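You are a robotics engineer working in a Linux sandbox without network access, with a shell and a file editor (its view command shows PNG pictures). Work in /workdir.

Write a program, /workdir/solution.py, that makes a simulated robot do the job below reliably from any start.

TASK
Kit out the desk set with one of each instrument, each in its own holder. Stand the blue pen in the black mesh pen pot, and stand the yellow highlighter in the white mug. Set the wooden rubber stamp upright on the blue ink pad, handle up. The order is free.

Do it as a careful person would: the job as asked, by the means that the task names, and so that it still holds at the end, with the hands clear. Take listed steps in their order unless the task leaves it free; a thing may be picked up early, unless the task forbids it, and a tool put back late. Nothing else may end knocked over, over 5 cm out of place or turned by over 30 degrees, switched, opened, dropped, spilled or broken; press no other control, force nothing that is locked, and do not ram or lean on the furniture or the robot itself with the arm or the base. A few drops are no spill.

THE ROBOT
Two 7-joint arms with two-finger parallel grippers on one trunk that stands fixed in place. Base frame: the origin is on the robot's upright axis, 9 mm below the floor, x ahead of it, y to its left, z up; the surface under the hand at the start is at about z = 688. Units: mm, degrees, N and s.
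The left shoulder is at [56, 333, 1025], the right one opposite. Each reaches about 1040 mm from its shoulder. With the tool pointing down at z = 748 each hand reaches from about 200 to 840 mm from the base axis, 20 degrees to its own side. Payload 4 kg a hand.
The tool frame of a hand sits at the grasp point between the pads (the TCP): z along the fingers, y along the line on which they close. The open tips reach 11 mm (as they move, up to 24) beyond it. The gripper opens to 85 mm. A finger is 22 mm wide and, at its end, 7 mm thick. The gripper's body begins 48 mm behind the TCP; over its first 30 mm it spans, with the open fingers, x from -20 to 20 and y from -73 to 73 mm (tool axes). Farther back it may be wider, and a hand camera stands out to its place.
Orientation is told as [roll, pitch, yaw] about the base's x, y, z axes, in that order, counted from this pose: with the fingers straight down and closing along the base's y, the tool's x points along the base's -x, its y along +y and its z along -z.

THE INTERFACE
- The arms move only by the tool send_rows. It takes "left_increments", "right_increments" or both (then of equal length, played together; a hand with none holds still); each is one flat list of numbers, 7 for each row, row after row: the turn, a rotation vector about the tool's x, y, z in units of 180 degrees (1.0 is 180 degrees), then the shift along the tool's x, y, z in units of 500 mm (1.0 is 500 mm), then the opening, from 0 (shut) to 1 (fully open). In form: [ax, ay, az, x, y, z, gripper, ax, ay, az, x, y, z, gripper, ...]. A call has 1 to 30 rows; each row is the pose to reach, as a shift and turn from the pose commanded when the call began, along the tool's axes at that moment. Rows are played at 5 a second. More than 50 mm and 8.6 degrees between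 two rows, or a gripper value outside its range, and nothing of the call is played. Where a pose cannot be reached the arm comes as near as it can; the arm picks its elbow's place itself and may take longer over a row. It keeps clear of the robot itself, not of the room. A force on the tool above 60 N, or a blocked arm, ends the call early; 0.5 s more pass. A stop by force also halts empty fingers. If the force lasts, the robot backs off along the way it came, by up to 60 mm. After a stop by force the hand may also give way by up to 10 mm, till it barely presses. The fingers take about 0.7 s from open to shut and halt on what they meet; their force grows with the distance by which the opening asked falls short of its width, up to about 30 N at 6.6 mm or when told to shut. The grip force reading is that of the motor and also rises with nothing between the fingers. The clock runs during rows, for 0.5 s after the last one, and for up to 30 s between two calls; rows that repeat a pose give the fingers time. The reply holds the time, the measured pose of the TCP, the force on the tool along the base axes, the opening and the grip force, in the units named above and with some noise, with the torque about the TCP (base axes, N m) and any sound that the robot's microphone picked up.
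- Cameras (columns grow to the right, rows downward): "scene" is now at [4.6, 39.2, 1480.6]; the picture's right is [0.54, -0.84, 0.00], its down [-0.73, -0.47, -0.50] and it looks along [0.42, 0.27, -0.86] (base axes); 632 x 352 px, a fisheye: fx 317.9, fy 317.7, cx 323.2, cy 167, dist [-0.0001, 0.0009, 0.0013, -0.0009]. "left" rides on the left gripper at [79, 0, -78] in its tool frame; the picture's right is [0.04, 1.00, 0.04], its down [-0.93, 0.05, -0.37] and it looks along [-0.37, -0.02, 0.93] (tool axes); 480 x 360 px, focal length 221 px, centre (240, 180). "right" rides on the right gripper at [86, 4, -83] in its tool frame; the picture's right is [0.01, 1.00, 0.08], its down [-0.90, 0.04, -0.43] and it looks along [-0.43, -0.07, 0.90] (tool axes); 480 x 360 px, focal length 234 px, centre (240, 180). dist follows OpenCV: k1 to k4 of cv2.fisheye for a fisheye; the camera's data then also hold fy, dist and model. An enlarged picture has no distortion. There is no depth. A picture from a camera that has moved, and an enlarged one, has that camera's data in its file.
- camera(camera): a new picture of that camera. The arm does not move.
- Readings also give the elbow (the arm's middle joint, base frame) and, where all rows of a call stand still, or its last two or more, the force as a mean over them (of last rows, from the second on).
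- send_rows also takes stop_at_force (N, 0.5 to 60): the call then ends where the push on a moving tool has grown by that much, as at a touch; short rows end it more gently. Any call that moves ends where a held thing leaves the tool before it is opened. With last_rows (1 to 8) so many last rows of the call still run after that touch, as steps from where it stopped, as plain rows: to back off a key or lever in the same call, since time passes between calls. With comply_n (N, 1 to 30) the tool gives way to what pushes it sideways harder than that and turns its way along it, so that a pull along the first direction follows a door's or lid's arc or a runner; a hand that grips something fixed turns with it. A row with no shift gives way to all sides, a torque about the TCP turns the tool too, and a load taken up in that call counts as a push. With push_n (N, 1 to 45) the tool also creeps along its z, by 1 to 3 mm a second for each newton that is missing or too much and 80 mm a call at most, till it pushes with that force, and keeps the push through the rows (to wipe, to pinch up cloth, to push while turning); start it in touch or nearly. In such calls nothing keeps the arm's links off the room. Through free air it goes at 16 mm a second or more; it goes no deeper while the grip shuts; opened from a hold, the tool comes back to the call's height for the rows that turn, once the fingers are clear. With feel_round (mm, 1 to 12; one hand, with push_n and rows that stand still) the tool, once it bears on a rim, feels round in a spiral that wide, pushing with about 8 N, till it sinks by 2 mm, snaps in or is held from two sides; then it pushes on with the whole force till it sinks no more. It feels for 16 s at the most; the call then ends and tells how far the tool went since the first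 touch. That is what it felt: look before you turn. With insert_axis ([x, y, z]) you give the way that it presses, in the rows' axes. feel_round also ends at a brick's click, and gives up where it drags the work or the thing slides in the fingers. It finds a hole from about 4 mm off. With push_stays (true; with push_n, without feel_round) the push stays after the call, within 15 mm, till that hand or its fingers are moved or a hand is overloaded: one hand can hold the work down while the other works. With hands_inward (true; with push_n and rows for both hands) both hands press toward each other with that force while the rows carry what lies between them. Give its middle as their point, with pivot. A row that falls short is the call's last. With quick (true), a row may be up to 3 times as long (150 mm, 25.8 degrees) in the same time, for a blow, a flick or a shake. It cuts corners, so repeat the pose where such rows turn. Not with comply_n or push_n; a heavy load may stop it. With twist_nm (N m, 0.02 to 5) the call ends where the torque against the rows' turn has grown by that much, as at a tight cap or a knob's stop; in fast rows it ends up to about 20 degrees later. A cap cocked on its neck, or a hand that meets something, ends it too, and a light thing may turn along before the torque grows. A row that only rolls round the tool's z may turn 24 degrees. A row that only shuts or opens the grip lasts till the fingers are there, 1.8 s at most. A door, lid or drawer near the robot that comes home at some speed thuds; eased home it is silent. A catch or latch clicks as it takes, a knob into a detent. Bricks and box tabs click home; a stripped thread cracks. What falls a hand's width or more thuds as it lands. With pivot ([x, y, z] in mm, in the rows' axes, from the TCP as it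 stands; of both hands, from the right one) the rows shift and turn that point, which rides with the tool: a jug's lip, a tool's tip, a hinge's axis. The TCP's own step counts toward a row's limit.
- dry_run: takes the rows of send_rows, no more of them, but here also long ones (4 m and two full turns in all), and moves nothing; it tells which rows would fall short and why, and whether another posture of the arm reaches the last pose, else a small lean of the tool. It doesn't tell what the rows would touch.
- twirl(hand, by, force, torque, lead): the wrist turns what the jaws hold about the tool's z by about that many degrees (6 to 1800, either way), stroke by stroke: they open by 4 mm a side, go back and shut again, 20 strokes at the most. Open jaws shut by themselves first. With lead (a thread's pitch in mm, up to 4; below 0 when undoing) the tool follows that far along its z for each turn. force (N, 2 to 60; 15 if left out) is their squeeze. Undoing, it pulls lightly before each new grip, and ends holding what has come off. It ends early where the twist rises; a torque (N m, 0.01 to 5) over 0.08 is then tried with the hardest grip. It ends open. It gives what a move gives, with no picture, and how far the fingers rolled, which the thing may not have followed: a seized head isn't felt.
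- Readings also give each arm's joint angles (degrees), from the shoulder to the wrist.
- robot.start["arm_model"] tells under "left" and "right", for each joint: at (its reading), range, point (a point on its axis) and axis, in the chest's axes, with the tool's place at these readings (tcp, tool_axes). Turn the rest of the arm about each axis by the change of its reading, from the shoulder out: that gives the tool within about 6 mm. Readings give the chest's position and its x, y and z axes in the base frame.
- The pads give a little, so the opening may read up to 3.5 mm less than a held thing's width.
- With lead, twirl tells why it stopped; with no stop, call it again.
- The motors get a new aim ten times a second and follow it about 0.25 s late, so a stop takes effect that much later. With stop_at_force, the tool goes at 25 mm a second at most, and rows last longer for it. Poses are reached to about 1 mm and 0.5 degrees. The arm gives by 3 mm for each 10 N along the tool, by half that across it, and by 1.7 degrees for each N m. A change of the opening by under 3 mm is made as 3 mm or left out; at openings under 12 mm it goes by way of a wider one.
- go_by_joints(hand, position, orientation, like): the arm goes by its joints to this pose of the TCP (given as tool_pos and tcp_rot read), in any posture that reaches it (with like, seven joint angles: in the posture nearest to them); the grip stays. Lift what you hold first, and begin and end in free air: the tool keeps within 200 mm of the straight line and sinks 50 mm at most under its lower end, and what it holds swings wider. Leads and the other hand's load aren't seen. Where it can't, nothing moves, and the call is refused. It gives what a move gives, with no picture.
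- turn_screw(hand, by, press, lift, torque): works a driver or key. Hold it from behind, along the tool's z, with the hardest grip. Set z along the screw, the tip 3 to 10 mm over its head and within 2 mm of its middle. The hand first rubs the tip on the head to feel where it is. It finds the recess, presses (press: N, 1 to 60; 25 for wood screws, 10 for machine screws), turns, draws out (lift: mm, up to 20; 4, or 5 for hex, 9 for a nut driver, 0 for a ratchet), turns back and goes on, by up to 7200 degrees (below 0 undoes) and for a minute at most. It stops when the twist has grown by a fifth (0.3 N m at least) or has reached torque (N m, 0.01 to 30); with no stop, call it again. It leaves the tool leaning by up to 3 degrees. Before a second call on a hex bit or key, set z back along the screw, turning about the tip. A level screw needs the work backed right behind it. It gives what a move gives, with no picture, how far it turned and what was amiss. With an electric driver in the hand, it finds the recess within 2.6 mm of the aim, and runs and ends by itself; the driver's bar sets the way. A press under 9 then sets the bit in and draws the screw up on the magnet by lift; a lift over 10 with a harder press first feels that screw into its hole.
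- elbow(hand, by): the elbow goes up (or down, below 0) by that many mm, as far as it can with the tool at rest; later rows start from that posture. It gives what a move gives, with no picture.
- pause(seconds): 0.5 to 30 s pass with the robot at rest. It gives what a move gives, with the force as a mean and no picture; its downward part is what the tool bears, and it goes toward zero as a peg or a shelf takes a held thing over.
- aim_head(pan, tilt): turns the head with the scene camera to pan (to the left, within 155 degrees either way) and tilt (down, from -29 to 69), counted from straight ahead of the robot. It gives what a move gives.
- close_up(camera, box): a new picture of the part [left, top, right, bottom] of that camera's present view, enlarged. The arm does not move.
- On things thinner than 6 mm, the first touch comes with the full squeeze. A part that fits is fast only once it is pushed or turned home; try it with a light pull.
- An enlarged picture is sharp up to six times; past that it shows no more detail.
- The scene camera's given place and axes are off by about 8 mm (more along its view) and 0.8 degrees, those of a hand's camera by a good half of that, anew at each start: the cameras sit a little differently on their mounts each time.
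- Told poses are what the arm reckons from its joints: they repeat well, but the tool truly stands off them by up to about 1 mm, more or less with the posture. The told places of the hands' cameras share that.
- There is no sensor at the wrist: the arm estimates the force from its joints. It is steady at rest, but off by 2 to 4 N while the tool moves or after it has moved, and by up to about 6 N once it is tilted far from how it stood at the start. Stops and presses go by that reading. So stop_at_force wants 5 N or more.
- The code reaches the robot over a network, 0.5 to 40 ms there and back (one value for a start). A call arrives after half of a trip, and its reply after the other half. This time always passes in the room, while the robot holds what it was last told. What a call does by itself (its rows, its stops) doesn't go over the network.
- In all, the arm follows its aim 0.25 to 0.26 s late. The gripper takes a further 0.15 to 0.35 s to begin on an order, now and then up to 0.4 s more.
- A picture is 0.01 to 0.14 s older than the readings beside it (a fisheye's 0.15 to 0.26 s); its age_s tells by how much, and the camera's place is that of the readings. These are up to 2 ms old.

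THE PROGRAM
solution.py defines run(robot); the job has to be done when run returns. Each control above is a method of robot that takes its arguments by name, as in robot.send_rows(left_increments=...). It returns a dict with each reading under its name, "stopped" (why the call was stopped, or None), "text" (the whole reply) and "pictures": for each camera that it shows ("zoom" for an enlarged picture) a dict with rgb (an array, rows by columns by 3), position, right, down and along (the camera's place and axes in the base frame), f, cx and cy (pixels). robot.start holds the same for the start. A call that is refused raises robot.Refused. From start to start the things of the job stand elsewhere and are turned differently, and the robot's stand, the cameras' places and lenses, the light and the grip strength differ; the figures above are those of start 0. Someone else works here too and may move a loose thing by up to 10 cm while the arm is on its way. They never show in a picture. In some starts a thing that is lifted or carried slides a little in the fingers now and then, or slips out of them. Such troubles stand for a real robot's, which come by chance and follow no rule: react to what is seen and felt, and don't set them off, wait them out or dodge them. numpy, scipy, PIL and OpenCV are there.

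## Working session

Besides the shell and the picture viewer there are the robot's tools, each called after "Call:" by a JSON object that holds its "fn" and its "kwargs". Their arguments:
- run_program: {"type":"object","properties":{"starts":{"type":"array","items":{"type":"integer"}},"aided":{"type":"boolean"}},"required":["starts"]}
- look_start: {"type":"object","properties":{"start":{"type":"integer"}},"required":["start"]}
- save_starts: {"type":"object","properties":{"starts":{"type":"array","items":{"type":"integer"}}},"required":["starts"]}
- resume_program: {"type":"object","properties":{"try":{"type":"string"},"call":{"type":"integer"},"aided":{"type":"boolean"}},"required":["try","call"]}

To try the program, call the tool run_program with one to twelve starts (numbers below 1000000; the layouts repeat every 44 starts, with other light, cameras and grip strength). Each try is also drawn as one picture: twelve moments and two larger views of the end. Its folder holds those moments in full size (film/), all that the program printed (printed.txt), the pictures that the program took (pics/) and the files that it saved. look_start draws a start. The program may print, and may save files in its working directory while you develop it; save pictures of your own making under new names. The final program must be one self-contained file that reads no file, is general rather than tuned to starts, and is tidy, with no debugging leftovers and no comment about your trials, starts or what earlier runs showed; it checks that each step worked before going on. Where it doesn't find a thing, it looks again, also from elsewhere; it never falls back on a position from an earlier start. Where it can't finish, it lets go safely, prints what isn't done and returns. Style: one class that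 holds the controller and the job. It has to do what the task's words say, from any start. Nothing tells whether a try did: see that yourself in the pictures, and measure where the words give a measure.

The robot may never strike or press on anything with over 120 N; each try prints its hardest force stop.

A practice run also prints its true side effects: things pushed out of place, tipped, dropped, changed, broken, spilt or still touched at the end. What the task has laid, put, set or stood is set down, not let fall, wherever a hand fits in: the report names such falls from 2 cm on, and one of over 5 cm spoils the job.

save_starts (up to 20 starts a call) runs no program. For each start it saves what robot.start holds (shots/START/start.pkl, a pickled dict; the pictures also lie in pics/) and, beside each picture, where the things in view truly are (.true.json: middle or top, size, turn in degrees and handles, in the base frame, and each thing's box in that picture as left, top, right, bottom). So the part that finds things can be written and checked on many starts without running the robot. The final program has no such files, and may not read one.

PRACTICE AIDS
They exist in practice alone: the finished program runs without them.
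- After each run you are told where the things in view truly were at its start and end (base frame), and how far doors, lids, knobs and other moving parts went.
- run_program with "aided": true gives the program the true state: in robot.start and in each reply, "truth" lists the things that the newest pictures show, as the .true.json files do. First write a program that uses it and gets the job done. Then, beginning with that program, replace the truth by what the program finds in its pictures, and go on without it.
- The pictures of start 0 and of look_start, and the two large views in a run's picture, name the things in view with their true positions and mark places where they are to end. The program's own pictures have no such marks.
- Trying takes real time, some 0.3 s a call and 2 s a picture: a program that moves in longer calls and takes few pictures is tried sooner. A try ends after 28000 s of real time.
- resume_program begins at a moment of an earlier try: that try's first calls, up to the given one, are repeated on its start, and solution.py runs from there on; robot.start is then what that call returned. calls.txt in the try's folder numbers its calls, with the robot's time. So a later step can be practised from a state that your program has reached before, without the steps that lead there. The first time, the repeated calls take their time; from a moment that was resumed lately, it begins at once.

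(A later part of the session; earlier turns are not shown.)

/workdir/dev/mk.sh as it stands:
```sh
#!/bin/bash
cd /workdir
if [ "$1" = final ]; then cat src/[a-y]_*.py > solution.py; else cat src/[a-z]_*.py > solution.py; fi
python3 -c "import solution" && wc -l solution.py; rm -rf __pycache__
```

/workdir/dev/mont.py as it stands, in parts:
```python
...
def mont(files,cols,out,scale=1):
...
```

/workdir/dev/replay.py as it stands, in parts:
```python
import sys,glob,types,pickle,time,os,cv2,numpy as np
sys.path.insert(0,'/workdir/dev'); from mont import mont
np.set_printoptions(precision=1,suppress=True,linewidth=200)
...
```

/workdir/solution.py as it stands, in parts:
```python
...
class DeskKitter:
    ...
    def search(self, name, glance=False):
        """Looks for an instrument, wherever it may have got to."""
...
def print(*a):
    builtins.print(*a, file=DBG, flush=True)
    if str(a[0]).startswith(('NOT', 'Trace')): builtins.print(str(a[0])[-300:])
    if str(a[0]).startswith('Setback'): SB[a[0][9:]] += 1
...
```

```bash
cd /workdir && cat src/f_job.py; sed -n 330,350p src/a_head.py
```

```text
    # ------------------------------------------------------------ planning

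    def grips(self, thing):
        """Ways to hold a thing: its pose in the tool's frame, with the point between the pads."""
        width = grip_width(thing)

        def grip(point, tool, cost, pinch=None):
            if pinch is None:  # the fingers' lowest corner goes down to what the thing lies on
                corner = [-11 * np.clip(4 * tool[2, 0], -1, 1), 0, finger_reach(width)]
                above = width / 2 - 1 - (width / 2 + 9) * abs(tool[2, 1])
                pinch = corner + max(above, 3.5) * tool[2] * [1, 0, 1]
            held = seen_from_tool(thing, point - tool @ pinch, tool)
            return changed(held, pinch=pinch, cost=cost, cup=None,
                           low=point[2] < self.top.height + 45)

        if thing.name in ROD:
            ends = [grip(along_rod(thing, hold), thing.axes @ slanted(180 * end, slant),
                         1.5 * end + abs(slant - 41) / 8)
                    for end, hold in enumerate(ROD[thing.name].holds)
                    for slant in (48, 41, 34, 27, 20)]
            return ends + [grip(along_rod(thing, hold), thing.axes @ slanted(*way), MAKESHIFT)
                           for hold in (-0.35, -0.1, 0.1, 0.3)
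                           for way in product((0, 180), (0, 25))]
        knob = on_thing(thing, [0, 0, KNOB_HEIGHT])
        if thing.axes[2, 2] > 0.8:
            return [grip(knob, slanted(yaw, slant), abs(slant) / 12, np.array([0, 0, 3.0]))
                    for yaw, slant in product(range(0, 360, 15), (-20, 0, 18, 35, 50))]
        frames = [(turn(UP, heading(thing.axes[:, 2]) + skew) @ turn([1, 0, 0], roll),
                   abs(skew) / 3 + abs(roll))
                  for skew, roll in [*product((0, -22, 22, -44, 44), [0]), (0, -15), (0, 15)]]
        return [grip(knob, frame @ slanted(*way), cost)
                for frame, cost in frames for way in product((0, 180), (52, 44, 36, 20, 0))]

    def free_spots(self, thing):
        """The roomiest places on the cabinet top that both arms reach, not far from a thing."""
        top = self.top
        middle = turn(UP, top.yaw) @ [(top.front + top.back) / 2, 0, top.height]
        half_depth = (top.back - top.front) / 2 - 110
        spots = level_grid(middle, top.yaw, half_depth, 480, 40).reshape(-1, 3)
        room = np.minimum(self.clearance(spots[:, None] + 5 * UP, 0, ["cabinet", thing.name]), 130)
        distance = cdist(spots[:, :2], [[480, 0], thing.place[:2]]).sum(axis=1)
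        return list(spots[np.argsort(0.08 * distance - room * ~self.in_tray(spots))[:3]])

    def berths(self, held, spots):
        """Poses in which a held thing may be set down: at the spots, or else in its holder.

        A stamp that can't be stood up at a spot had best lie with its knob towards the robot.
        Returns their places, axes and costs, and from how far above they are approached.
        """
        yaws = turn(UP, np.arange(0, 360, 30 if spots else 15))
        if spots:
            attitudes = [np.eye(3)] if held.name in ROD else [np.eye(3), self.things[STAMP].axes]
            poses = []
            for k, attitude in enumerate(attitudes):
                lowest = underside(changed(held, place=np.zeros(3), axes=attitude))
                poses += [(spot - lowest * UP, axes, k * (60 + 15 * axes[0, 2]))
                          for spot in spots for axes in yaws @ attitude]
            rise = HOVER
        elif held.name == STAMP:
            pad = self.things[PAD]
            poses = [(pad.place + 2 * UP, turn(UP, flip + skew) @ pad.axes, abs(skew) / 5)
                     for flip, skew in product((0, 180), (0, -12, 12))]
            rise = HOVER
        else:
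            cup = self.things[HOLDER[held.name]]
            floor = cup.place + (CUP_FLOOR[cup.name] + 1) * UP
            ends = turn(UP, 0 if (held.place - held.pinch) @ held.axes[:, 0] > 0 else 180)
            depth = cup.rim - floor[2]
            leeway = cup.radius - CUP_WALL[cup.name] - grip_width(held) / 2
            poses = []
            for yaw, (lean, off_rim) in product(yaws, ((11, 3), (11, 11), (17, 3), (19, 11))):
                hanging = yaw @ turn([0, 1, 0], 90 - lean)
                foot = floor + (depth * np.tan(np.radians(lean)) - leeway + off_rim) * yaw[:, 0]
                poses.append((foot - hanging[:, 0] * held.size / 2, hanging @ ends,
                              lean + off_rim - 14))
            rise = depth + 36
        return (*map(np.array, zip(*poses)), rise)

    def rate_berths(self, hand, grips, near, spots):
        """For each grip, from its joints in near: the best berth's cost, number and joints."""
        berths = [self.berths(grip, spots) for grip in grips]
        poses = [tool_poses(grip, *berth[:2]) for grip, berth in zip(grips, berths)]
        places, axes = map(np.concatenate, zip(*poses))
        _, _, extra, rise = berths[0]
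        costs, postures = self.rate(hand, places, axes, np.repeat(near, len(extra), axis=0),
                                    grip_width(grips[0]) + 14, rise, [grips[0].name])
        costs = costs.reshape(len(grips), -1) + extra
        best = costs.argmin(axis=1)
        return costs.min(axis=1), best, postures[best + len(extra) * np.arange(len(grips))]

    def grip_poses(self, thing):
        grips = self.grips(thing)
        poses = [tool_poses(grip, thing.place, thing.axes) for grip in grips]
        return (grips, *map(np.array, zip(*poses)))

    def plan(self, thing):
        """The best hand and grip to get a thing into its holder, or else to a place with more room.

        Returns None if no grip is possible.
        """
        (grips, places, axes), plans = self.grip_poses(thing), []
        extra = np.array([grip.cost for grip in grips])
        rise = thing.cup.rim - thing.cup.place[2] + 25 if thing.cup else HOVER
        for aside, slack, hand in product((False, True), (22, 11), SIDE):
            penalty = MAKESHIFT * aside + (22 - slack) / 2
            if any(plan.cost < penalty + 20 for plan in plans) and penalty:
                continue
            opening, spots = grip_width(thing) + slack, self.free_spots(thing) if aside else []
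            costs, postures = self.rate(hand, places, axes, np.zeros(7), opening, rise,
                                        self.under(thing) + [thing.name])
            costs += [3 * self.tried[thing.name, hand, k] for k in range(len(grips))]
            index = np.flatnonzero(np.isfinite(costs) & (aside | (extra < MAKESHIFT)))
            index = index[np.argsort((costs + extra % MAKESHIFT)[index])[:40]]
            if len(index):
                total = costs[index] + extra[index] % MAKESHIFT + penalty
                chosen = [grips[k] for k in index]
                total += self.rate_berths(hand, chosen, postures[index], spots)[0]
                best = index[total.argmin()]
                plans.append(Record(cost=total.min(), hand=hand, number=best, grip=grips[best],
                                    opening=opening, joints=postures[best], rise=rise, spots=spots))
        return cheapest(plans) if any(np.isfinite(plan.cost) for plan in plans) else None

    def under(self, thing):
        """The obstacles on which a thing rests: the ink pad, or none."""
        footprint = middle_of(thing) * [1, 1, 0]
        return [PAD] if prism_distance(self.obstacles[PAD][0], footprint) < 0 else []

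    def openness(self, thing):
        """A score for how freely a thing lies: room for a grip and round about, and a spot near."""
        _, places, axes = self.grip_poses(thing)
        room = self.hand_clearance("left", places, axes, grip_width(thing) + 11, [thing.name])
        balls, skip = thing_balls(thing), ["cabinet", thing.name]
        around = np.minimum(self.clearance(balls[:, None, :3], balls[:, 3:], skip), 100)
        edge = min(self.from_front(balls[:, :3]).min() - 80, 0)
        way = np.linalg.norm(middle_of(thing) - self.free_spots(thing)[0])
        return min(room.max(), 15) + around.mean() / 5 + min(around.min(), 0) + edge / 2 - way / 8

    def finger_ways(self, thing, push):
        """For each hand and run-up: the best way to make a push with the shut fingers."""
        ways = list(product((0, 14, 26, 38, -20), (0, -25, 25), range(0, 360, 30)))
        axes = np.array([turn(np.cross(UP, push.way), lean) @ turn(push.way, tilt)
                         @ slanted(heading(push.way) + yaw, 0) for lean, tilt, yaw in ways])
        tips = corners((-8, 8), (-3.5, 3.5), [finger_reach(0) - 3]) @ axes.transpose(0, 2, 1)
        toes = np.column_stack([tips[..., :2].mean(axis=1), tips[..., 2].min(axis=1) - 3.5])
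        skip, options = self.under(thing), []
        for hand, run_up in product(SIDE, (19, 25, 33, 45, 60)):
            starts = [*push.point[:2], underside(thing)] - run_up * push.way - toes
            shift = (run_up - 14 + push.stroke) * push.way
            costs, postures = self.rate(hand, starts, axes, np.zeros(7), 0, HOVER, skip)
            costs += np.abs(ways)[:, :2] @ [1 / 3, 1 / 8]
            index = np.flatnonzero(np.isfinite(costs))
            for share in (0.35, 0.7, 1) if len(index) else ():
                costs[index] += self.rate(hand, starts[index] + share * shift, axes[index],
                                          postures[index], 0, HOVER, skip + [thing.name])[0] / 3
            best = costs.argmin()
            options.append(Record(cost=costs[best], hand=hand, joints=postures[best],
                                  start=starts[best], axes=axes[best], shift=shift))
        return options

    def plan_nudge(self, thing):
        """A push with the shut fingers that gives the hands more room at a thing."""
        lying_stamp = thing.name == STAMP and thing.axes[2, 2] < 0.8
        spine, present, pushes = thing.axes[:, 2 if lying_stamp else 0], self.openness(thing), []
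        contacts = [(0, -0.45), (180, 0.45), *product((90, -90), (0, -0.2, 0.2, -0.42, 0.42))]
        for (yaw, share), stroke in product(contacts, (30, 65)):
            way = turn(UP, heading(spine) + yaw)[:, 0]
            point = middle_of(thing) + share * thing.size * spine
            score = self.openness(pushed(thing, point, stroke * way)) - 10 * abs(share)
            if score > present:
                pushes.append(Record(score=score, way=way, point=point, stroke=stroke))
        for push in sorted(pushes, key=lambda push: -push.score):
            options = self.finger_ways(thing, push)
            if any(np.isfinite(option.cost) for option in options):
                return cheapest(options)
        raise RuntimeError(f"no hand can get at the {thing.name}")

    # ------------------------------------------------------------ handling

    def follow(self, hand, thing, tolerance):
        """The thing as the hand's camera now sees it; it must still be about where it was."""
        views = self.zoom(hand, middle_of(thing), 0.75 * thing.size)
        views = [over_rim(view, thing.cup) if thing.cup else view for view in views]
        seen = fit_outline(thing, views, (8, 8, 0), (0, 0, 10))
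        swing = np.abs(seen.axes - thing.axes).max() * thing.size / 2
        shift = np.linalg.norm(seen.place - thing.place)
        if seen.match < GOOD_MATCH or max(shift, swing) > tolerance:
            raise RuntimeError(f"the {thing.name} is no longer where it was")
        self.note(seen)
        return seen

    def nudge(self, thing):
        """Pushes a thing along the top, away from what keeps the hands from it."""
        push = self.plan_nudge(thing)
        hand = push.hand
        self.set_fingers(hand, 0)
        self.travel(hand, push.joints)
        self.glide(hand, push.start + 40 * UP, push.axes, step=5, stop_at_force=2 * TOUCH_FORCE)
        if self.descend(hand, push.start, 12) > 7:
            raise RuntimeError(f"something is in the fingers' way at the {thing.name}")
        self.rise(hand, 2)
        self.glide(hand, self.pose(hand)[0] + push.shift, step=4, stop_at_force=2 * TOUCH_FORCE)
        self.rise(hand, HOVER)
        self.withdraw(hand)

    def pick_up(self, thing, plan):
        hand, grip = plan.hand, plan.grip
        self.tried[thing.name, hand, plan.number] += 1
        self.set_fingers(hand, plan.opening)
        self.travel(hand, plan.joints)
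        for height, tolerance in ((45, 20), (20 if grip.low else 42, 10)):
            thing = self.follow(hand, thing, tolerance)
            place, axes = tool_poses(grip, thing.place, thing.axes)
            self.glide(hand, place + height * UP, axes, step=5, stop_at_force=2 * TOUCH_FORCE)
        self.follow(hand, thing, 6)
        if self.descend(hand, place, 12 if grip.low else 0) > 7:
            raise RuntimeError(f"something is in the fingers' way at the {thing.name}")
        if grip.low:
            self.rise(hand, 1.5)
        thing = self.follow(hand, thing, 7)
        held = seen_from_tool(thing, *self.pose(hand))
        self.set_fingers(hand, 0)
        if abs(self.gap(hand) + 1 - grip_width(thing)) > 4 + 0.1 * grip_width(thing):
            raise RuntimeError(f"the fingers did not close on the {thing.name}")
        self.held[hand] = changed(grip, place=grip.place + (held.place - grip.place) * [1, 0, 1])
        del self.obstacles[thing.name]
        self.held[hand].glimpse = self.glimpse(hand)
        self.rise(hand, plan.rise)

    def glimpse(self, hand):
        """The held thing's colour as the hand's own camera sees it."""
        thing = carried(self.held[hand], *self.pose(hand))
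        view = self.without_lookalikes(thing.name, self.snap(hand))
        return Record(mask=mask_near(view, thing, 20), clear=view.clear > 0.5,
                      scale=pixels_per_mm(view, middle_of(thing)))

    def inspect_hold(self, hand):
        """Measures how the thing sits in the fingers, if it has slid or is seen from the side."""
        held, (tcp, tool), glimpse = self.held[hand], self.pose(hand), self.glimpse(hand)
        thing, pinch = carried(held, tcp, tool), tcp + tool @ held.pinch
        views = self.unobstructed(thing, self.look(middle_of(thing), 0.85 * thing.size))
        views = [self.without_lookalikes(thing.name, view) for view in views]
        self.check_grip(hand)
        if not (looks_changed(held.glimpse, glimpse) or (thing.name in ROD and len(views) > 1)):
            return
        swings = turn(tool[:, 1], sorted(range(-100, 101, 5), key=abs))
        lever = thing.place - pinch
        guesses = [changed(thing, place=pinch + swing @ lever, axes=swing @ thing.axes)
                   for swing in swings]
        fits = [fit_outline(guess, views, (6, 1, 6), (2, 10, 2), frame=tool, pivot=pinch, reach=15)
                for guess in (thing, likeliest(guesses, views, 25)[0])]
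        seen = fits[int(fits[1].match > fits[0].match + 0.03)]
        if seen.match > GOOD_MATCH:
            self.held[hand] = changed(seen_from_tool(seen, tcp, tool), glimpse=glimpse)

    def line_up(self, hand, spots):
        """Brings the held thing over a berth and looks again; returns where the TCP is to end.

        Returns None if the thing has shifted, or the holder has been moved, too far to go on.
        """
        name, near = self.held[hand].name, [self.joints(hand)]
        (cost,), (number,), (joints,) = self.rate_berths(hand, [self.held[hand]], near, spots)
        if np.isinf(cost):
            raise RuntimeError(f"there is no way to set the {name} down as it is held")

        def goal():
            places, axes, _, rise = self.berths(self.held[hand], spots)
            return (*tool_poses(self.held[hand], places[number], axes[number]), rise)

        planned, planned_axes, rise = goal()
        self.travel(hand, joints)
        for height in (rise - 18, rise - 24):
            self.inspect_hold(hand)
            if not spots:
                holder = self.things[HOLDER[name]]
                mouth = holder.place + (0 if name == STAMP else 2.2 * holder.radius) * UP
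                if not self.follow_holder(holder.name, self.look(mouth, 150)):
                    raise RuntimeError(f"the {holder.name} is not to be seen")
            place, axes, _ = goal()
            if np.linalg.norm(place - planned) > 20 or np.abs(axes - planned_axes).max() > 0.12:
                return None
            self.glide(hand, place + height * UP, axes, step=5, stop_at_force=2 * TOUCH_FORCE)
        return place

    def set_down(self, hand, spots):
        """Sets the held thing down by touch, at one of the spots or else in its holder."""
        name = self.held[hand].name
        for _ in range(5):
            self.inspect_hold(hand)
            place = self.line_up(hand, spots)
            above = self.pose(hand)[0] + 25 * UP
            if place is not None and self.descend(hand, place, 10) < 15:
                self.let_go(hand)
                return
            self.glide(hand, above)
        raise RuntimeError(f"the {name} does not go down into its place")

    def let_go(self, hand):
        held, self.held[hand] = self.held[hand], None
        self.things[held.name] = carried(held, *self.pose(hand))
        self.fallen.discard(held.name)
        self.set_fingers(hand, grip_width(held) + 14)
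        self.rise(hand, HOVER)
        self.obstacles[held.name] = thing_prisms(self.things[held.name])

    def recover(self):
        """After a setback: sets down what is still held, and takes the hands out of the way."""
        self.readings = self.robot.pause(seconds=1.5)
        for hand in SIDE:
            if self.held[hand]:
                spots = self.free_spots(self.things[self.held[hand].name])
                self.attempt(self.set_down, hand, spots)
            if self.held[hand]:
                self.attempt(self.lower_and_let_go, hand)
            if self.pose(hand)[0][2] < self.top.height + 200:
                if self.opening[hand] < self.gap(hand):
                    self.set_fingers(hand, min(self.gap(hand) + 14, FULLY_OPEN))
                self.rise(hand, HOVER)
            self.attempt(self.withdraw, hand)

    def lower_and_let_go(self, hand):
        """The last resort: lowers the thing by touch onto a free spot, just as it is held."""
        spot = self.free_spots(self.things[self.held[hand].name])[0]
        for place in (self.pose(hand)[0], spot):
            self.glide(hand, np.array([*place[:2], spot[2] + 260]), stop_at_force=2 * TOUCH_FORCE)
        self.descend(hand, np.array([*self.pose(hand)[0][:2], spot[2] + 25]), 0)
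        self.let_go(hand)

    # ------------------------------------------------------------ the job

    def attempt(self, step, *arguments):
        """Runs a step; returns whether it went through."""
        try:
            step(*arguments)
        except (RuntimeError, self.robot.Refused) as setback:
            print(f"Setback: {setback}")
            return False
        return True

    def put_away(self, name, glance):
        """One go at getting an instrument into its holder."""
        if name in self.astray:
            self.search(name, glance)
        if name in self.done:
            return
        thing = self.things[name]
        try:
            plan = self.plan(thing)
            if plan is None:
                self.nudge(thing)
                return
            self.pick_up(thing, plan)
            self.set_down(plan.hand, plan.spots)
        finally:
            self.astray.add(name)
        if not plan.spots:
            self.seen_at_holder(name, self.look(middle_of(self.things[name]), 110))
        self.withdraw(plan.hand)

    def review(self):
        """Looks whether all that has been put away is still in place."""
        for name in [name for name in HOLDER if name in self.done]:
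            self.done.remove(name)
            if not self.seen_at_holder(name, self.look(middle_of(self.things[name]), 110)):
                self.astray.add(name)
                self.search(name)

    def pending(self, name):
        return name not in self.done and self.missed[name] < 4

    def run(self):
        if any(self.attempt(self.survey) for _ in range(2)):
            for _ in range(8):
                for name, glance in product(HOLDER, (True, True, False)):
                    if self.pending(name) and not self.attempt(self.put_away, name, glance):
                        self.attempt(self.recover)
                if not self.attempt(self.review):
                    self.attempt(self.recover)
                if not any(map(self.pending, HOLDER)):
                    break
        for name, holder in HOLDER.items():
            print(f"{'Done' if name in self.done else 'NOT DONE'}: {name} to the {holder}")


def run(robot):
    DeskKitter(robot).run()
    return np.minimum(joints - arm.range[:, 0], arm.range[:, 1] - joints).min(axis=-1)


def finger_reach(gap):
    """How far the finger tips stand beyond the TCP; they swing on links of 57 mm."""
    return np.sqrt(57.1 ** 2 - 0.94 * (gap / 2 - 5.2) ** 2) - 33.1


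def hand_balls(arm, gap):
    """Balls (x, y, z, radius) that fill the hand and the wrist, in the tool's frame."""
    half, tip = gap / 2, finger_reach(gap)
    finger = [[x, half + 3.5, tip - z, 3.5] for x in (-8, 0, 8) for z in (3, 9)]
    finger += [[x, half + y, tip - z, 7] for x in (-5, 5)
               for y, z in ((7, 13), (7, 22), (7, 31), (10, 25), (13, 37))]
    outer = np.linspace([half + 23, tip - 49], [58 + 0.16 * half, 1.5 * tip - 103], 5)
    inner = np.linspace([half + 8, tip - 43], [13, -76], 5)
    finger += [[x, y, z, 9] for x in (-7, 7) for y, z in outer]
    finger += [[x, y, z, 8] for x in (-11, 11) for y, z in inner]
    finger += [[0, 13, -65, 18], [0, 30, -82, 20], [57, 10, -153, 22], [57, 28, -153, 22]]
    finger = np.array(finger)
    wrist = [[0, 0, -z, 42] for z in (122, 150, 180, 210)] + [[0, 0, -z, 48] for z in (245, 280)]
```

```bash
cd /workdir && cp -r src dev/src_020 && dev/mk.sh final && python3 - <<'E'
import ast,re,collections
src=open('solution.py').read()
t=ast.parse(src)
names=collections.Counter(re.findall(r'[A-Za-z_][A-Za-z_0-9]*',src))
defs=[]
for n in ast.walk(t):
    if isinstance(n,(ast.FunctionDef,ast.ClassDef)): defs.append(n.name)
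for n in t.body:
    if isinstance(n,ast.Assign):
        for x in n.targets:
            for y in ast.walk(x):
                if isinstance(y,ast.Name): defs.append(y.id)
    if isinstance(n,(ast.Import,ast.ImportFrom)):
        for a in n.names: defs.append(a.asname or a.name)
print('once:',[d for d in defs if names[d]<2])
for f in ast.walk(t):
    if isinstance(f,ast.FunctionDef):
        st=set();ld=set()
        for n in ast.walk(f):
            if isinstance(n,ast.Name): (st if isinstance(n.ctx,ast.Store) else ld).add(n.id)
        args={a.arg for a in f.args.args}
        u=(st|args)-ld-{'_','self'}
        if u: print(f.name,u)
print(max(map(len,src.splitlines())))
print([l for l in src.splitlines() if re.search(r'truth|open\(|debug|pickle|imwrite|start \d|trial',l)])
E
cat dev/chk.py; ls runs | tail -3; ls runs/$(ls runs | tail -1)
```

```text
1911 solution.py
once: ['__init__']
100
['        With a load, the stops are then shifted about by trial to keep it low and over the cabinet.']
import sys,pickle,numpy as np,glob,re
for d in sorted(sum([glob.glob(f'/workdir/runs/{a}*') for a in sys.argv[1:]],[])):
    try: st,L=pickle.load(open(d+'/log.pkl','rb'))
    except Exception as e: print(d,e); continue
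    T={}; F={}; fm=0
    for n,kw,r in L:
        if isinstance(r,str): continue
        for h in('left','right'): fm=max(fm,np.linalg.norm(r.get(h+'_contact_force',[0])))
        for t in r.get('truth') or []: k=t['name']+('_top' if 'top' in t else ''); T[k]=t; F.setdefault(k,t)
    o=d.split('/')[-1]
    for rod,cup in(('pen','pen pot'),('highlighter','mug')):
        c=T[cup]; a=np.radians(c['yaw']); p=np.array(c['centre'][:2])-np.array([np.cos(a),np.sin(a)])*(c['size'][0]-c['size'][1])/2
        o+=f" {rod[:3]} {np.linalg.norm(T[rod]['centre'][:2]-p)-c['size'][1]/2:.0f} t{90-abs(90-T[rod]['tilt'])} z{T[rod]['foot_top_z'][0]-c['foot_top_z'][0]:.0f}"
    s=T['rubber stamp']; o+=f" stamp {np.linalg.norm(np.subtract(s['centre'],T['ink pad_top']['top'])[:2]):.0f} t{s['tilt']} F{fm:.0f}"
    o+=' moved '+str({k:round(np.linalg.norm(np.subtract(T[k]['centre'],F[k]['centre']))) for k in T if 'centre' in T[k] and k not in('pen','highlighter','rubber stamp') and np.linalg.norm(np.subtract(T[k]['centre'],F[k]['centre']))>2.5})
    g=open(d+'/dbg.txt').read(); e=[np.linalg.norm(np.array(m.split(),float)) for m in re.findall(r'inspect_hold.*ERR \[(.*?)\]',g)]
    print(o,f"hold err {max(e+[0]):.0f} NONE {len(re.findall('(cup|pad).*NONE',g))} aside {g.count('aside True')} nudge {g.count('plan_nudge')} ref {sum(isinstance(x[2],str) for x in L)} done {g.count('Done:')}")
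019_start29
019_start30
019_start31
calls.txt
dbg.txt
film
film.png
log.pkl
pics
printed.txt
solution.py
```

```bash
cd /workdir && sed -i 's/With a load, the stops are then shifted about by trial to keep it low and over the cabinet./With a load, a random search then shifts the stops to keep it low and over the cabinet./' src/d_move.py && dev/mk.sh final && grep -n "random search" solution.py
```

```text
1911 solution.py
1273:        With a load, a random search then shifts the stops to keep it low and over the cabinet.
```

Call:
{"fn": "run_program", "kwargs": {"starts": [44,45,46,47,48,49,50,51,52,53,54,55]}}

```text
start 44: the program ran to its end; ended at 339 s after 325 calls; force stops 0; side effects: none; picture: runs/020_start44/film.png
truly, at the start (base frame, mm): pen middle [371.0, 320.0, 692.0], turned 170.0 degrees; pen pot middle [383.0, 141.0, 735.0], turned 89.0 degrees; highlighter middle [363.0, -180.0, 696.0], turned 175.0 degrees; mug middle [484.0, 151.0, 737.0], turned 94.0 degrees; rubber stamp middle [483.0, 344.0, 724.0], turned 106.0 degrees; ink pad top [475.0, -6.0, 704.0], turned 91.0 degrees; ink pad middle [443.0, -6.0, 699.0], turned 91.0 degrees; out tray middle [441.0, 58.0, 718.0], turned -179.0 degrees; surface cleaner trigger middle [449.0, 720.0, 897.0], turned to -0.0 degrees (shut 0.0, open 20.0); sponge middle [389.0, 500.0, 703.0]
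truly, at the end (base frame, mm): pen middle [382.0, 136.0, 747.0], turned 56.0 degrees; pen pot middle [383.0, 141.0, 735.0], turned 89.0 degrees; highlighter middle [500.0, 147.0, 756.0], turned 42.0 degrees; mug middle [484.0, 151.0, 737.0], turned 94.0 degrees; rubber stamp middle [474.0, -9.0, 740.0], turned 92.0 degrees; ink pad top [475.0, -6.0, 704.0], turned 91.0 degrees
truly, parts that move: surface cleaner trigger turns from 0 (shut) to 20 (open) degrees: -0 at the start, -0 to -0 on the way, -0 at the end; right stationery cupboard door turns from 0 (shut) to 108 (open) degrees: 0 at the start, 0 to 0 on the way, 0 at the end; middle stationery cupboard door turns from 0 (shut) to 108 (open) degrees: 0 at the start, 0 to 0 on the way, 0 at the end
Done: stamp to the ink pad
Done: highlighter to the mug
Done: pen to the pen pot

start 45: the program ran to its end; ended at 415 s after 370 calls; force stops 0; side effects: none; picture: runs/020_start45/film.png
truly, at the start (base frame, mm): pen middle [482.0, 376.0, 704.0], turned -40.0 degrees; pen pot middle [503.0, 106.0, 752.0], turned 81.0 degrees; highlighter middle [581.0, -399.0, 707.0], turned 133.0 degrees; mug middle [613.0, 97.0, 749.0], turned 81.0 degrees; rubber stamp middle [666.0, 235.0, 736.0], turned -136.0 degrees; ink pad top [571.0, -66.0, 715.0], turned 81.0 degrees; ink pad middle [539.0, -61.0, 710.0], turned 81.0 degrees; out tray middle [549.0, 8.0, 731.0], turned 171.0 degrees; sponge middle [493.0, 481.0, 714.0]
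truly, at the end (base frame, mm): pen middle [490.0, 83.0, 777.0], turned -116.0 degrees; pen pot middle [503.0, 106.0, 752.0], turned 81.0 degrees; highlighter middle [629.0, 74.0, 769.0], turned -14.0 degrees; mug middle [613.0, 97.0, 749.0], turned 81.0 degrees; rubber stamp middle [571.0, -68.0, 753.0], turned -99.0 degrees; ink pad top [571.0, -66.0, 715.0], turned 81.0 degrees
truly, parts that move: surface cleaner trigger turns from 0 (shut) to 20 (open) degrees: -0 at the start, -0 to -0 on the way, -0 at the end; right stationery cupboard door turns from 0 (shut) to 108 (open) degrees: 0 at the start, 0 to 0 on the way, 0 at the end; left stationery cupboard door turns from 0 (shut) to 108 (open) degrees: 0 at the start, 0 to 0 on the way, 0 at the end
Setback: the pen has slipped from the fingers
Done: stamp to the ink pad
Done: highlighter to the mug
Done: pen to the pen pot

start 46: the program ran to its end; ended at 332 s after 327 calls; force stops 0; side effects: none; picture: runs/020_start46/film.png
truly, at the start (base frame, mm): pen middle [479.0, 365.0, 781.0], turned 139.0 degrees; pen pot middle [493.0, 13.0, 831.0], turned 94.0 degrees; highlighter middle [496.0, -377.0, 784.0], turned -44.0 degrees; mug middle [612.0, 30.0, 830.0], turned 94.0 degrees; rubber stamp middle [663.0, 198.0, 817.0], turned 148.0 degrees; ink pad top [610.0, -153.0, 796.0], turned 94.0 degrees; ink pad middle [571.0, -156.0, 789.0], turned 94.0 degrees; out tray middle [565.0, -80.0, 811.0], turned -176.0 degrees
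truly, at the end (base frame, mm): pen middle [487.0, -15.0, 857.0], turned 80.0 degrees; pen pot middle [492.0, 11.0, 831.0], turned 94.0 degrees; highlighter middle [618.0, 9.0, 846.0], turned -28.0 degrees; mug middle [612.0, 30.0, 830.0], turned 94.0 degrees; rubber stamp middle [608.0, -152.0, 838.0], turned 94.0 degrees; ink pad top [610.0, -153.0, 796.0], turned 94.0 degrees; surface cleaner trigger middle [503.0, 768.0, 1018.0], turned to -0.0 degrees (shut 0.0, open 20.0); surface cleaner middle [522.0, 733.0, 921.0], turned -61.0 degrees
truly, parts that move: surface cleaner trigger turns from 0 (shut) to 20 (open) degrees: -0 at the start, -0 to -0 on the way, -0 at the end; right stationery cupboard door turns from 0 (shut) to 108 (open) degrees: 0 at the start, 0 to 0 on the way, 0 at the end
Done: stamp to the ink pad
Done: highlighter to the mug
Done: pen to the pen pot

start 47: the program ran to its end; ended at 299 s after 319 calls; force stops 0; side effects: none; picture: runs/020_start47/film.png
truly, at the start (base frame, mm): pen middle [486.0, 99.0, 767.0], turned -139.0 degrees; pen pot middle [440.0, -261.0, 818.0], turned 68.0 degrees; highlighter middle [557.0, -688.0, 771.0], turned 139.0 degrees; mug middle [550.0, -298.0, 815.0], turned 68.0 degrees; rubber stamp middle [658.0, -79.0, 803.0], turned -90.0 degrees; ink pad top [470.0, -455.0, 780.0], turned 68.0 degrees; ink pad middle [434.0, -441.0, 774.0], turned 68.0 degrees; out tray middle [462.0, -373.0, 796.0], turned 158.0 degrees
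truly, at the end (base frame, mm): pen middle [467.0, -267.0, 845.0], turned 168.0 degrees; pen pot middle [440.0, -261.0, 818.0], turned 68.0 degrees; highlighter middle [542.0, -297.0, 835.0], turned 94.0 degrees; mug middle [550.0, -298.0, 815.0], turned 68.0 degrees; rubber stamp middle [470.0, -454.0, 821.0], turned -114.0 degrees; ink pad top [470.0, -455.0, 780.0], turned 68.0 degrees; surface cleaner middle [540.0, 554.0, 903.0], turned -128.0 degrees
truly, parts that move: surface cleaner trigger turns from 0 (shut) to 20 (open) degrees: -0 at the start, -0 to -0 on the way, -0 at the end
Done: stamp to the ink pad
Done: highlighter to the mug
Done: pen to the pen pot

start 48: the program ran to its end; ended at 351 s after 339 calls; force stops 0; side effects: none; picture: runs/020_start48/film.png
truly, at the start (base frame, mm): pen middle [655.0, 304.0, 766.0], turned -28.0 degrees; pen pot middle [604.0, 19.0, 817.0], turned 83.0 degrees; highlighter middle [410.0, -505.0, 769.0], turned 130.0 degrees; mug middle [727.0, 10.0, 811.0], turned 83.0 degrees; rubber stamp middle [840.0, 422.0, 801.0], turned 84.0 degrees; ink pad top [684.0, -171.0, 780.0], turned 83.0 degrees; sponge middle [592.0, 424.0, 778.0]; out tray middle [659.0, -89.0, 797.0], turned 173.0 degrees; ink pad middle [650.0, -167.0, 773.0], turned 83.0 degrees
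truly, at the end (base frame, mm): pen middle [631.0, 25.0, 843.0], turned -162.0 degrees; pen pot middle [604.0, 19.0, 817.0], turned 83.0 degrees; highlighter middle [731.0, -26.0, 831.0], turned -66.0 degrees; mug middle [727.0, 10.0, 811.0], turned 83.0 degrees; rubber stamp middle [685.0, -172.0, 821.0], turned 83.0 degrees; ink pad top [685.0, -171.0, 780.0], turned 83.0 degrees; surface cleaner trigger middle [650.0, 670.0, 997.0], turned to -0.0 degrees (shut 0.0, open 20.0); surface cleaner middle [642.0, 632.0, 902.0], turned -101.0 degrees; magazine file middle [595.0, -695.0, 915.0], turned -108.0 degrees
truly, parts that move: surface cleaner trigger turns from 0 (shut) to 20 (open) degrees: -0 at the start, -0 to -0 on the way, -0 at the end; right stationery cupboard door turns from 0 (shut) to 108 (open) degrees: 0 at the start, 0 to 0 on the way, 0 at the end
Done: stamp to the ink pad
Done: highlighter to the mug
Done: pen to the pen pot

start 49: the program ran to its end; ended at 385 s after 353 calls; force stops 0; side effects: none; picture: runs/020_start49/film.png
truly, at the start (base frame, mm): pen middle [553.0, 285.0, 708.0], turned 157.0 degrees; pen pot middle [398.0, 33.0, 754.0], turned 99.0 degrees; highlighter middle [459.0, -315.0, 712.0], turned -169.0 degrees; mug middle [509.0, 58.0, 755.0], turned 99.0 degrees; rubber stamp middle [326.0, 368.0, 741.0], turned 120.0 degrees; ink pad top [518.0, -115.0, 720.0], turned 99.0 degrees; out tray middle [474.0, -49.0, 737.0], turned -171.0 degrees; ink pad middle [485.0, -120.0, 715.0], turned 99.0 degrees; surface cleaner trigger middle [470.0, 638.0, 920.0], turned to -0.0 degrees (shut 0.0, open 20.0); sponge middle [352.0, 474.0, 719.0]
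truly, at the end (base frame, mm): pen middle [417.0, 50.0, 778.0], turned 44.0 degrees; pen pot middle [398.0, 34.0, 754.0], turned 99.0 degrees; highlighter middle [507.0, 61.0, 775.0], turned -79.0 degrees; mug middle [509.0, 58.0, 755.0], turned 99.0 degrees; rubber stamp middle [517.0, -115.0, 757.0], turned 100.0 degrees; ink pad top [518.0, -114.0, 720.0], turned 99.0 degrees; surface cleaner trigger middle [470.0, 638.0, 920.0], turned to -0.0 degrees (shut 0.0, open 20.0)
truly, parts that move: surface cleaner trigger turns from 0 (shut) to 20 (open) degrees: -0 at the start, -0 to -0 on the way, -0 at the end; left stationery cupboard door turns from 0 (shut) to 108 (open) degrees: 0 at the start, 0 to 0 on the way, 0 at the end; right stationery cupboard door turns from 0 (shut) to 108 (open) degrees: 0 at the start, 0 to 0 on the way, 0 at the end
Setback: the highlighter is no longer where it was
Done: stamp to the ink pad
Done: highlighter to the mug
Done: pen to the pen pot

start 50: the program ran to its end; ended at 338 s after 330 calls; force stops 0; side effects: none; picture: runs/020_start50/film.png
truly, at the start (base frame, mm): pen middle [468.0, 173.0, 694.0], turned -166.0 degrees; pen pot middle [497.0, -17.0, 739.0], turned 90.0 degrees; highlighter middle [453.0, -355.0, 697.0], turned -173.0 degrees; mug middle [597.0, -14.0, 736.0], turned 92.0 degrees; rubber stamp middle [613.0, 189.0, 726.0], turned 86.0 degrees; ink pad top [585.0, -170.0, 706.0], turned 90.0 degrees; out tray middle [552.0, -106.0, 719.0], turned -180.0 degrees; ink pad middle [553.0, -170.0, 700.0], turned 90.0 degrees
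truly, at the end (base frame, mm): pen middle [515.0, -2.0, 762.0], turned -132.0 degrees; pen pot middle [497.0, -17.0, 739.0], turned 90.0 degrees; highlighter middle [611.0, -43.0, 755.0], turned 139.0 degrees; mug middle [597.0, -14.0, 736.0], turned 92.0 degrees; rubber stamp middle [584.0, -169.0, 743.0], turned 90.0 degrees; ink pad top [586.0, -171.0, 706.0], turned 90.0 degrees; surface cleaner trigger middle [587.0, 512.0, 904.0], turned to -0.0 degrees (shut 0.0, open 20.0)
truly, parts that move: surface cleaner trigger turns from 0 (shut) to 20 (open) degrees: -0 at the start, -0 to -0 on the way, -0 at the end; right stationery cupboard door turns from 0 (shut) to 108 (open) degrees: 0 at the start, 0 to 0 on the way, 0 at the end; left stationery cupboard door turns from 0 (shut) to 108 (open) degrees: 0 at the start, 0 to 0 on the way, 0 at the end
Done: stamp to the ink pad
Done: highlighter to the mug
Done: pen to the pen pot

start 51: the program ran to its end; ended at 357 s after 357 calls; force stops 0; side effects: none; picture: runs/020_start51/film.png
truly, at the start (base frame, mm): pen middle [337.0, 248.0, 685.0], turned 167.0 degrees; pen pot middle [363.0, 66.0, 729.0], turned 92.0 degrees; highlighter middle [347.0, -280.0, 688.0], turned 176.0 degrees; mug middle [468.0, 72.0, 727.0], turned 92.0 degrees; rubber stamp middle [457.0, 235.0, 717.0], turned 110.0 degrees; ink pad top [457.0, -88.0, 697.0], turned 91.0 degrees; ink pad middle [424.0, -89.0, 692.0], turned 91.0 degrees; out tray middle [423.0, -22.0, 712.0], turned -178.0 degrees
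truly, at the end (base frame, mm): pen middle [379.0, 50.0, 751.0], turned 140.0 degrees; pen pot middle [363.0, 66.0, 729.0], turned 92.0 degrees; highlighter middle [472.0, 54.0, 740.0], turned 145.0 degrees; mug middle [468.0, 72.0, 727.0], turned 92.0 degrees; rubber stamp middle [454.0, -88.0, 733.0], turned 89.0 degrees; ink pad top [457.0, -88.0, 697.0], turned 91.0 degrees
truly, parts that move: surface cleaner trigger turns from 0 (shut) to 20 (open) degrees: -0 at the start, -0 to -0 on the way, -0 at the end; right stationery cupboard door turns from 0 (shut) to 108 (open) degrees: 0 at the start, 0 to 0 on the way, 0 at the end; middle stationery cupboard door turns from 0 (shut) to 108 (open) degrees: 0 at the start, 0 to 0 on the way, 0 at the end; left stationery cupboard door turns from 0 (shut) to 108 (open) degrees: 0 at the start, 0 to 0 on the way, 0 at the end
Setback: the highlighter has slipped from the fingers
Done: stamp to the ink pad
Done: highlighter to the mug
Done: pen to the pen pot

start 52: the program ran to its end; ended at 507 s after 431 calls; force stops 0; side effects: none; picture: runs/020_start52/film.png
truly, at the start (base frame, mm): pen middle [422.0, 311.0, 682.0], turned 171.0 degrees; pen pot middle [454.0, 146.0, 727.0], turned 92.0 degrees; highlighter middle [431.0, -193.0, 686.0], turned 172.0 degrees; mug middle [558.0, 153.0, 725.0], turned 96.0 degrees; rubber stamp middle [576.0, 338.0, 714.0], turned 87.0 degrees; ink pad top [549.0, -5.0, 695.0], turned 92.0 degrees
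truly, at the end (base frame, mm): pen middle [453.0, 170.0, 750.0], turned -87.0 degrees; pen pot middle [454.0, 146.0, 727.0], turned 92.0 degrees; highlighter middle [560.0, 154.0, 744.0], turned 91.0 degrees; mug middle [558.0, 153.0, 725.0], turned 96.0 degrees; rubber stamp middle [549.0, -5.0, 731.0], turned 90.0 degrees; ink pad top [549.0, -5.0, 695.0], turned 92.0 degrees
truly, parts that move: surface cleaner trigger turns from 0 (shut) to 20 (open) degrees: -0 at the start, -0 to -0 on the way, -0 at the end; right stationery cupboard door turns from 0 (shut) to 108 (open) degrees: 0 at the start, 0 to 0 on the way, 0 at the end; middle stationery cupboard door turns from 0 (shut) to 108 (open) degrees: 0 at the start, 0 to 0 on the way, 0 at the end
Setback: the highlighter has slipped from the fingers
Setback: the highlighter is no longer where it was
Done: stamp to the ink pad
Done: highlighter to the mug
Done: pen to the pen pot

start 53: the program ran to its end; ended at 353 s after 331 calls; force stops 0; side effects: none; picture: runs/020_start53/film.png
truly, at the start (base frame, mm): pen middle [407.0, 260.0, 768.0], turned -55.0 degrees; pen pot middle [409.0, -102.0, 822.0], turned 88.0 degrees; highlighter middle [565.0, -558.0, 771.0], turned -131.0 degrees; mug middle [530.0, -99.0, 817.0], turned 88.0 degrees; rubber stamp middle [589.0, 262.0, 803.0], turned -152.0 degrees; ink pad top [505.0, -283.0, 780.0], turned 88.0 degrees; out tray middle [471.0, -204.0, 798.0], turned 178.0 degrees; ink pad middle [469.0, -281.0, 774.0], turned 88.0 degrees
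truly, at the end (base frame, mm): pen middle [429.0, -124.0, 850.0], turned -43.0 degrees; pen pot middle [409.0, -102.0, 822.0], turned 88.0 degrees; highlighter middle [530.0, -100.0, 838.0], turned -93.0 degrees; mug middle [530.0, -99.0, 817.0], turned 88.0 degrees; rubber stamp middle [504.0, -284.0, 821.0], turned 87.0 degrees; ink pad top [505.0, -283.0, 780.0], turned 88.0 degrees; surface cleaner trigger middle [373.0, 627.0, 999.0], turned to -0.0 degrees (shut 0.0, open 20.0); surface cleaner middle [407.0, 609.0, 904.0], turned -29.0 degrees
truly, parts that move: surface cleaner trigger turns from 0 (shut) to 20 (open) degrees: -0 at the start, -0 to -0 on the way, -0 at the end
Done: stamp to the ink pad
Done: highlighter to the mug
Done: pen to the pen pot

start 54: the program ran to its end; ended at 420 s after 358 calls; force stops 0; side effects: none; picture: runs/020_start54/film.png
truly, at the start (base frame, mm): pen middle [336.0, 335.0, 774.0], turned 0.0 degrees; pen pot middle [429.0, -40.0, 823.0], turned 86.0 degrees; highlighter middle [401.0, -527.0, 778.0], turned -112.0 degrees; mug middle [545.0, -39.0, 823.0], turned 86.0 degrees; rubber stamp middle [548.0, 404.0, 811.0], turned -118.0 degrees; ink pad top [519.0, -215.0, 788.0], turned 86.0 degrees; out tray middle [486.0, -139.0, 804.0], turned 176.0 degrees; ink pad middle [482.0, -212.0, 782.0], turned 86.0 degrees
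truly, at the end (base frame, mm): pen middle [416.0, -62.0, 847.0], turned -117.0 degrees; pen pot middle [429.0, -40.0, 823.0], turned 86.0 degrees; highlighter middle [563.0, -68.0, 845.0], turned 152.0 degrees; mug middle [545.0, -39.0, 823.0], turned 86.0 degrees; rubber stamp middle [519.0, -217.0, 829.0], turned 85.0 degrees; ink pad top [519.0, -215.0, 788.0], turned 86.0 degrees; surface cleaner trigger middle [383.0, 612.0, 1009.0], turned to -0.0 degrees (shut 0.0, open 20.0); surface cleaner middle [419.0, 599.0, 913.0], turned -20.0 degrees; sponge middle [385.0, 487.0, 787.0]
truly, parts that move: surface cleaner trigger turns from 0 (shut) to 20 (open) degrees: -0 at the start, -0 to -0 on the way, -0 at the end; right stationery cupboard door turns from 0 (shut) to 108 (open) degrees: 0 at the start, 0 to 0 on the way, 0 at the end; left stationery cupboard door turns from 0 (shut) to 108 (open) degrees: 0 at the start, 0 to 0 on the way, 0 at the end
Setback: the pen is no longer where it was
Done: stamp to the ink pad
Done: highlighter to the mug
Done: pen to the pen pot

start 55: the program ran to its end; ended at 408 s after 360 calls; force stops 0; side effects: none; picture: runs/020_start55/film.png
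truly, at the start (base frame, mm): pen middle [506.0, 156.0, 795.0], turned 150.0 degrees; pen pot middle [477.0, -38.0, 846.0], turned 96.0 degrees; highlighter middle [425.0, -424.0, 798.0], turned -93.0 degrees; mug middle [601.0, -17.0, 843.0], turned 96.0 degrees; rubber stamp middle [487.0, 418.0, 832.0], turned -161.0 degrees; ink pad top [603.0, -208.0, 811.0], turned 96.0 degrees; out tray middle [556.0, -132.0, 827.0], turned -174.0 degrees; ink pad middle [565.0, -212.0, 804.0], turned 96.0 degrees
truly, at the end (base frame, mm): pen middle [467.0, -11.0, 872.0], turned 104.0 degrees; pen pot middle [477.0, -38.0, 846.0], turned 96.0 degrees; highlighter middle [602.0, -31.0, 857.0], turned 96.0 degrees; mug middle [601.0, -17.0, 843.0], turned 96.0 degrees; rubber stamp middle [601.0, -207.0, 852.0], turned 96.0 degrees; ink pad top [603.0, -208.0, 811.0], turned 96.0 degrees; surface cleaner trigger middle [525.0, 566.0, 1031.0], turned to -0.0 degrees (shut 0.0, open 20.0); surface cleaner middle [558.0, 545.0, 934.0], turned -32.0 degrees; sponge middle [410.0, 370.0, 807.0]
truly, parts that move: surface cleaner trigger turns from 0 (shut) to 20 (open) degrees: -0 at the start, -0 to -0 on the way, -0 at the end; left stationery cupboard door turns from 0 (shut) to 108 (open) degrees: 0 at the start, 0 to 0 on the way, 0 at the end
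Setback: the pen is no longer where it was
Done: stamp to the ink pad
Done: highlighter to the mug
Done: pen to the pen pot
```

```bash
cd /workdir && ls runs/020_start44/film; cat dev/mont.py; python3 -c "
from PIL import Image
import glob
for f in sorted(glob.glob('runs/020_start44/film/*'))[-3:]: print(f, Image.open(f).size)
print(Image.open('runs/020_start44/film.png').size)"
```

```text
00_0s.png
01_23s.png
02_55s.png
03_84s.png
04_138s.png
05_143s.png
06_197s.png
07_218s.png
08_266s.png
09_304s.png
10_337s.png
11_339s.png
import cv2,numpy as np,sys
def mont(files,cols,out,scale=1):
    ims=[cv2.imread(f) if isinstance(f,str) else f for f in files]
    h=max(i.shape[0] for i in ims);w=max(i.shape[1] for i in ims)
    rows=(len(ims)+cols-1)//cols
    M=np.zeros((rows*h,cols*w,3),np.uint8)
    for k,i in enumerate(ims):
        M[k//cols*h:k//cols*h+i.shape[0],k%cols*w:k%cols*w+i.shape[1]]=i
    if scale!=1: M=cv2.resize(M,None,fx=scale,fy=scale,interpolation=cv2.INTER_AREA if scale<1 else cv2.INTER_CUBIC)
    cv2.imwrite(out,M)
if __name__=='__main__':
    mont(sys.argv[4:],int(sys.argv[2]),sys.argv[1],float(sys.argv[3]))
runs/020_start44/film/09_304s.png (640, 400)
runs/020_start44/film/10_337s.png (640, 400)
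runs/020_start44/film/11_339s.png (640, 400)
(1280, 1000)
```

View /workdir/runs/020_start51/film.png

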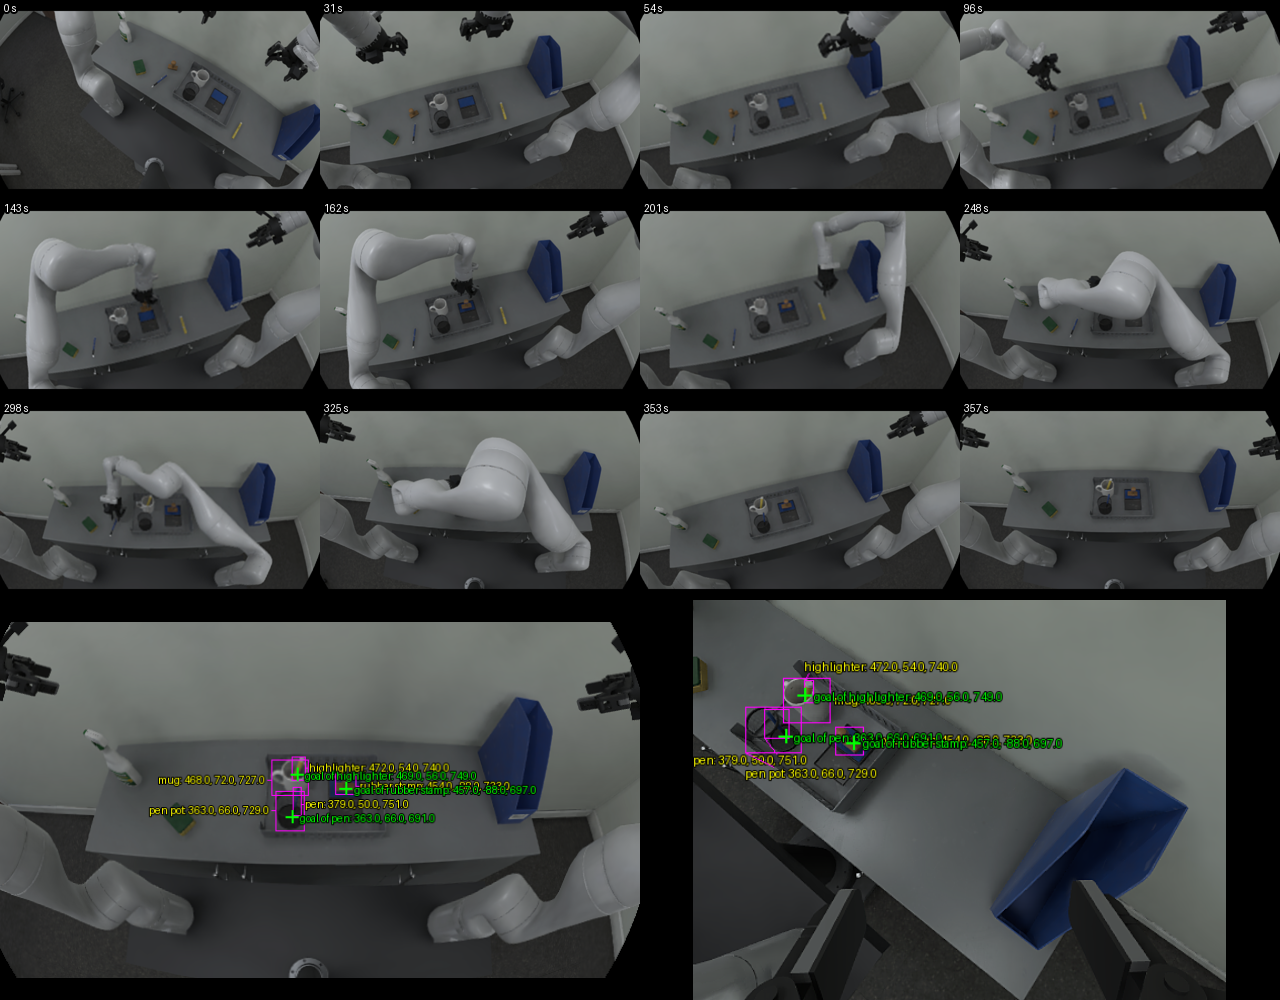

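```bash
cd /workdir && ls runs/020_start51/pics | tail -30; tail -18 runs/020_start51/calls.txt | cut -c1-160
```

```text
364_zoom.json
364_zoom.png
366_scene.json
366_scene.png
367_zoom.json
367_zoom.png
373_zoom.json
373_zoom.png
374_zoom.json
374_zoom.png
376_scene.json
376_scene.png
377_zoom.json
377_zoom.png
378_zoom.json
378_zoom.png
379_zoom.json
379_zoom.png
381_scene.json
381_scene.png
382_zoom.json
382_zoom.png
383_zoom.json
383_zoom.png
384_zoom.json
384_zoom.png
386_scene.json
386_scene.png
387_zoom.json
387_zoom.png
340 347.2 s go_by_joints
341 349.5 s go_by_joints
342 352.0 s send_rows
343 352.0 s close_up
344 352.0 s close_up
345 353.3 s aim_head
346 353.3 s camera
347 353.3 s close_up
348 353.5 s close_up
349 353.5 s close_up
350 354.7 s aim_head
351 354.7 s camera
352 354.8 s close_up
353 355.6 s close_up
354 355.6 s close_up
355 356.7 s aim_head
356 356.8 s camera
357 356.8 s close_up
```

```bash
cd /workdir && cat > dev/ends.py <<'E'
import sys,glob,cv2,numpy as np
sys.path.insert(0,'/workdir/dev')
from mont import mont
ims=[]
for d in sorted(glob.glob(f'/workdir/runs/{sys.argv[1]}*')):
    z=sorted(glob.glob(d+'/pics/*_zoom.png'),key=lambda f:int(f.split('/')[-1].split('_')[0]))[-9:]
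    for k in (2,5,6,8):
        i=cv2.imread(z[k]); h,w=i.shape[:2]; s=min(h,w); i=i[(h-s)//2:(h+s)//2,(w-s)//2:(w+s)//2]
        i=cv2.resize(i,(200,200),interpolation=cv2.INTER_AREA)
        i=(255*(i/255.)**0.6).astype(np.uint8)
        if k==2: cv2.putText(i,d.split('start')[-1],(3,18),0,0.6,(0,255,255),2)
        ims.append(i)
mont(ims,8,'/tmp/ends.png')
E
python3 dev/ends.py 020
```

```text
(no output)
```

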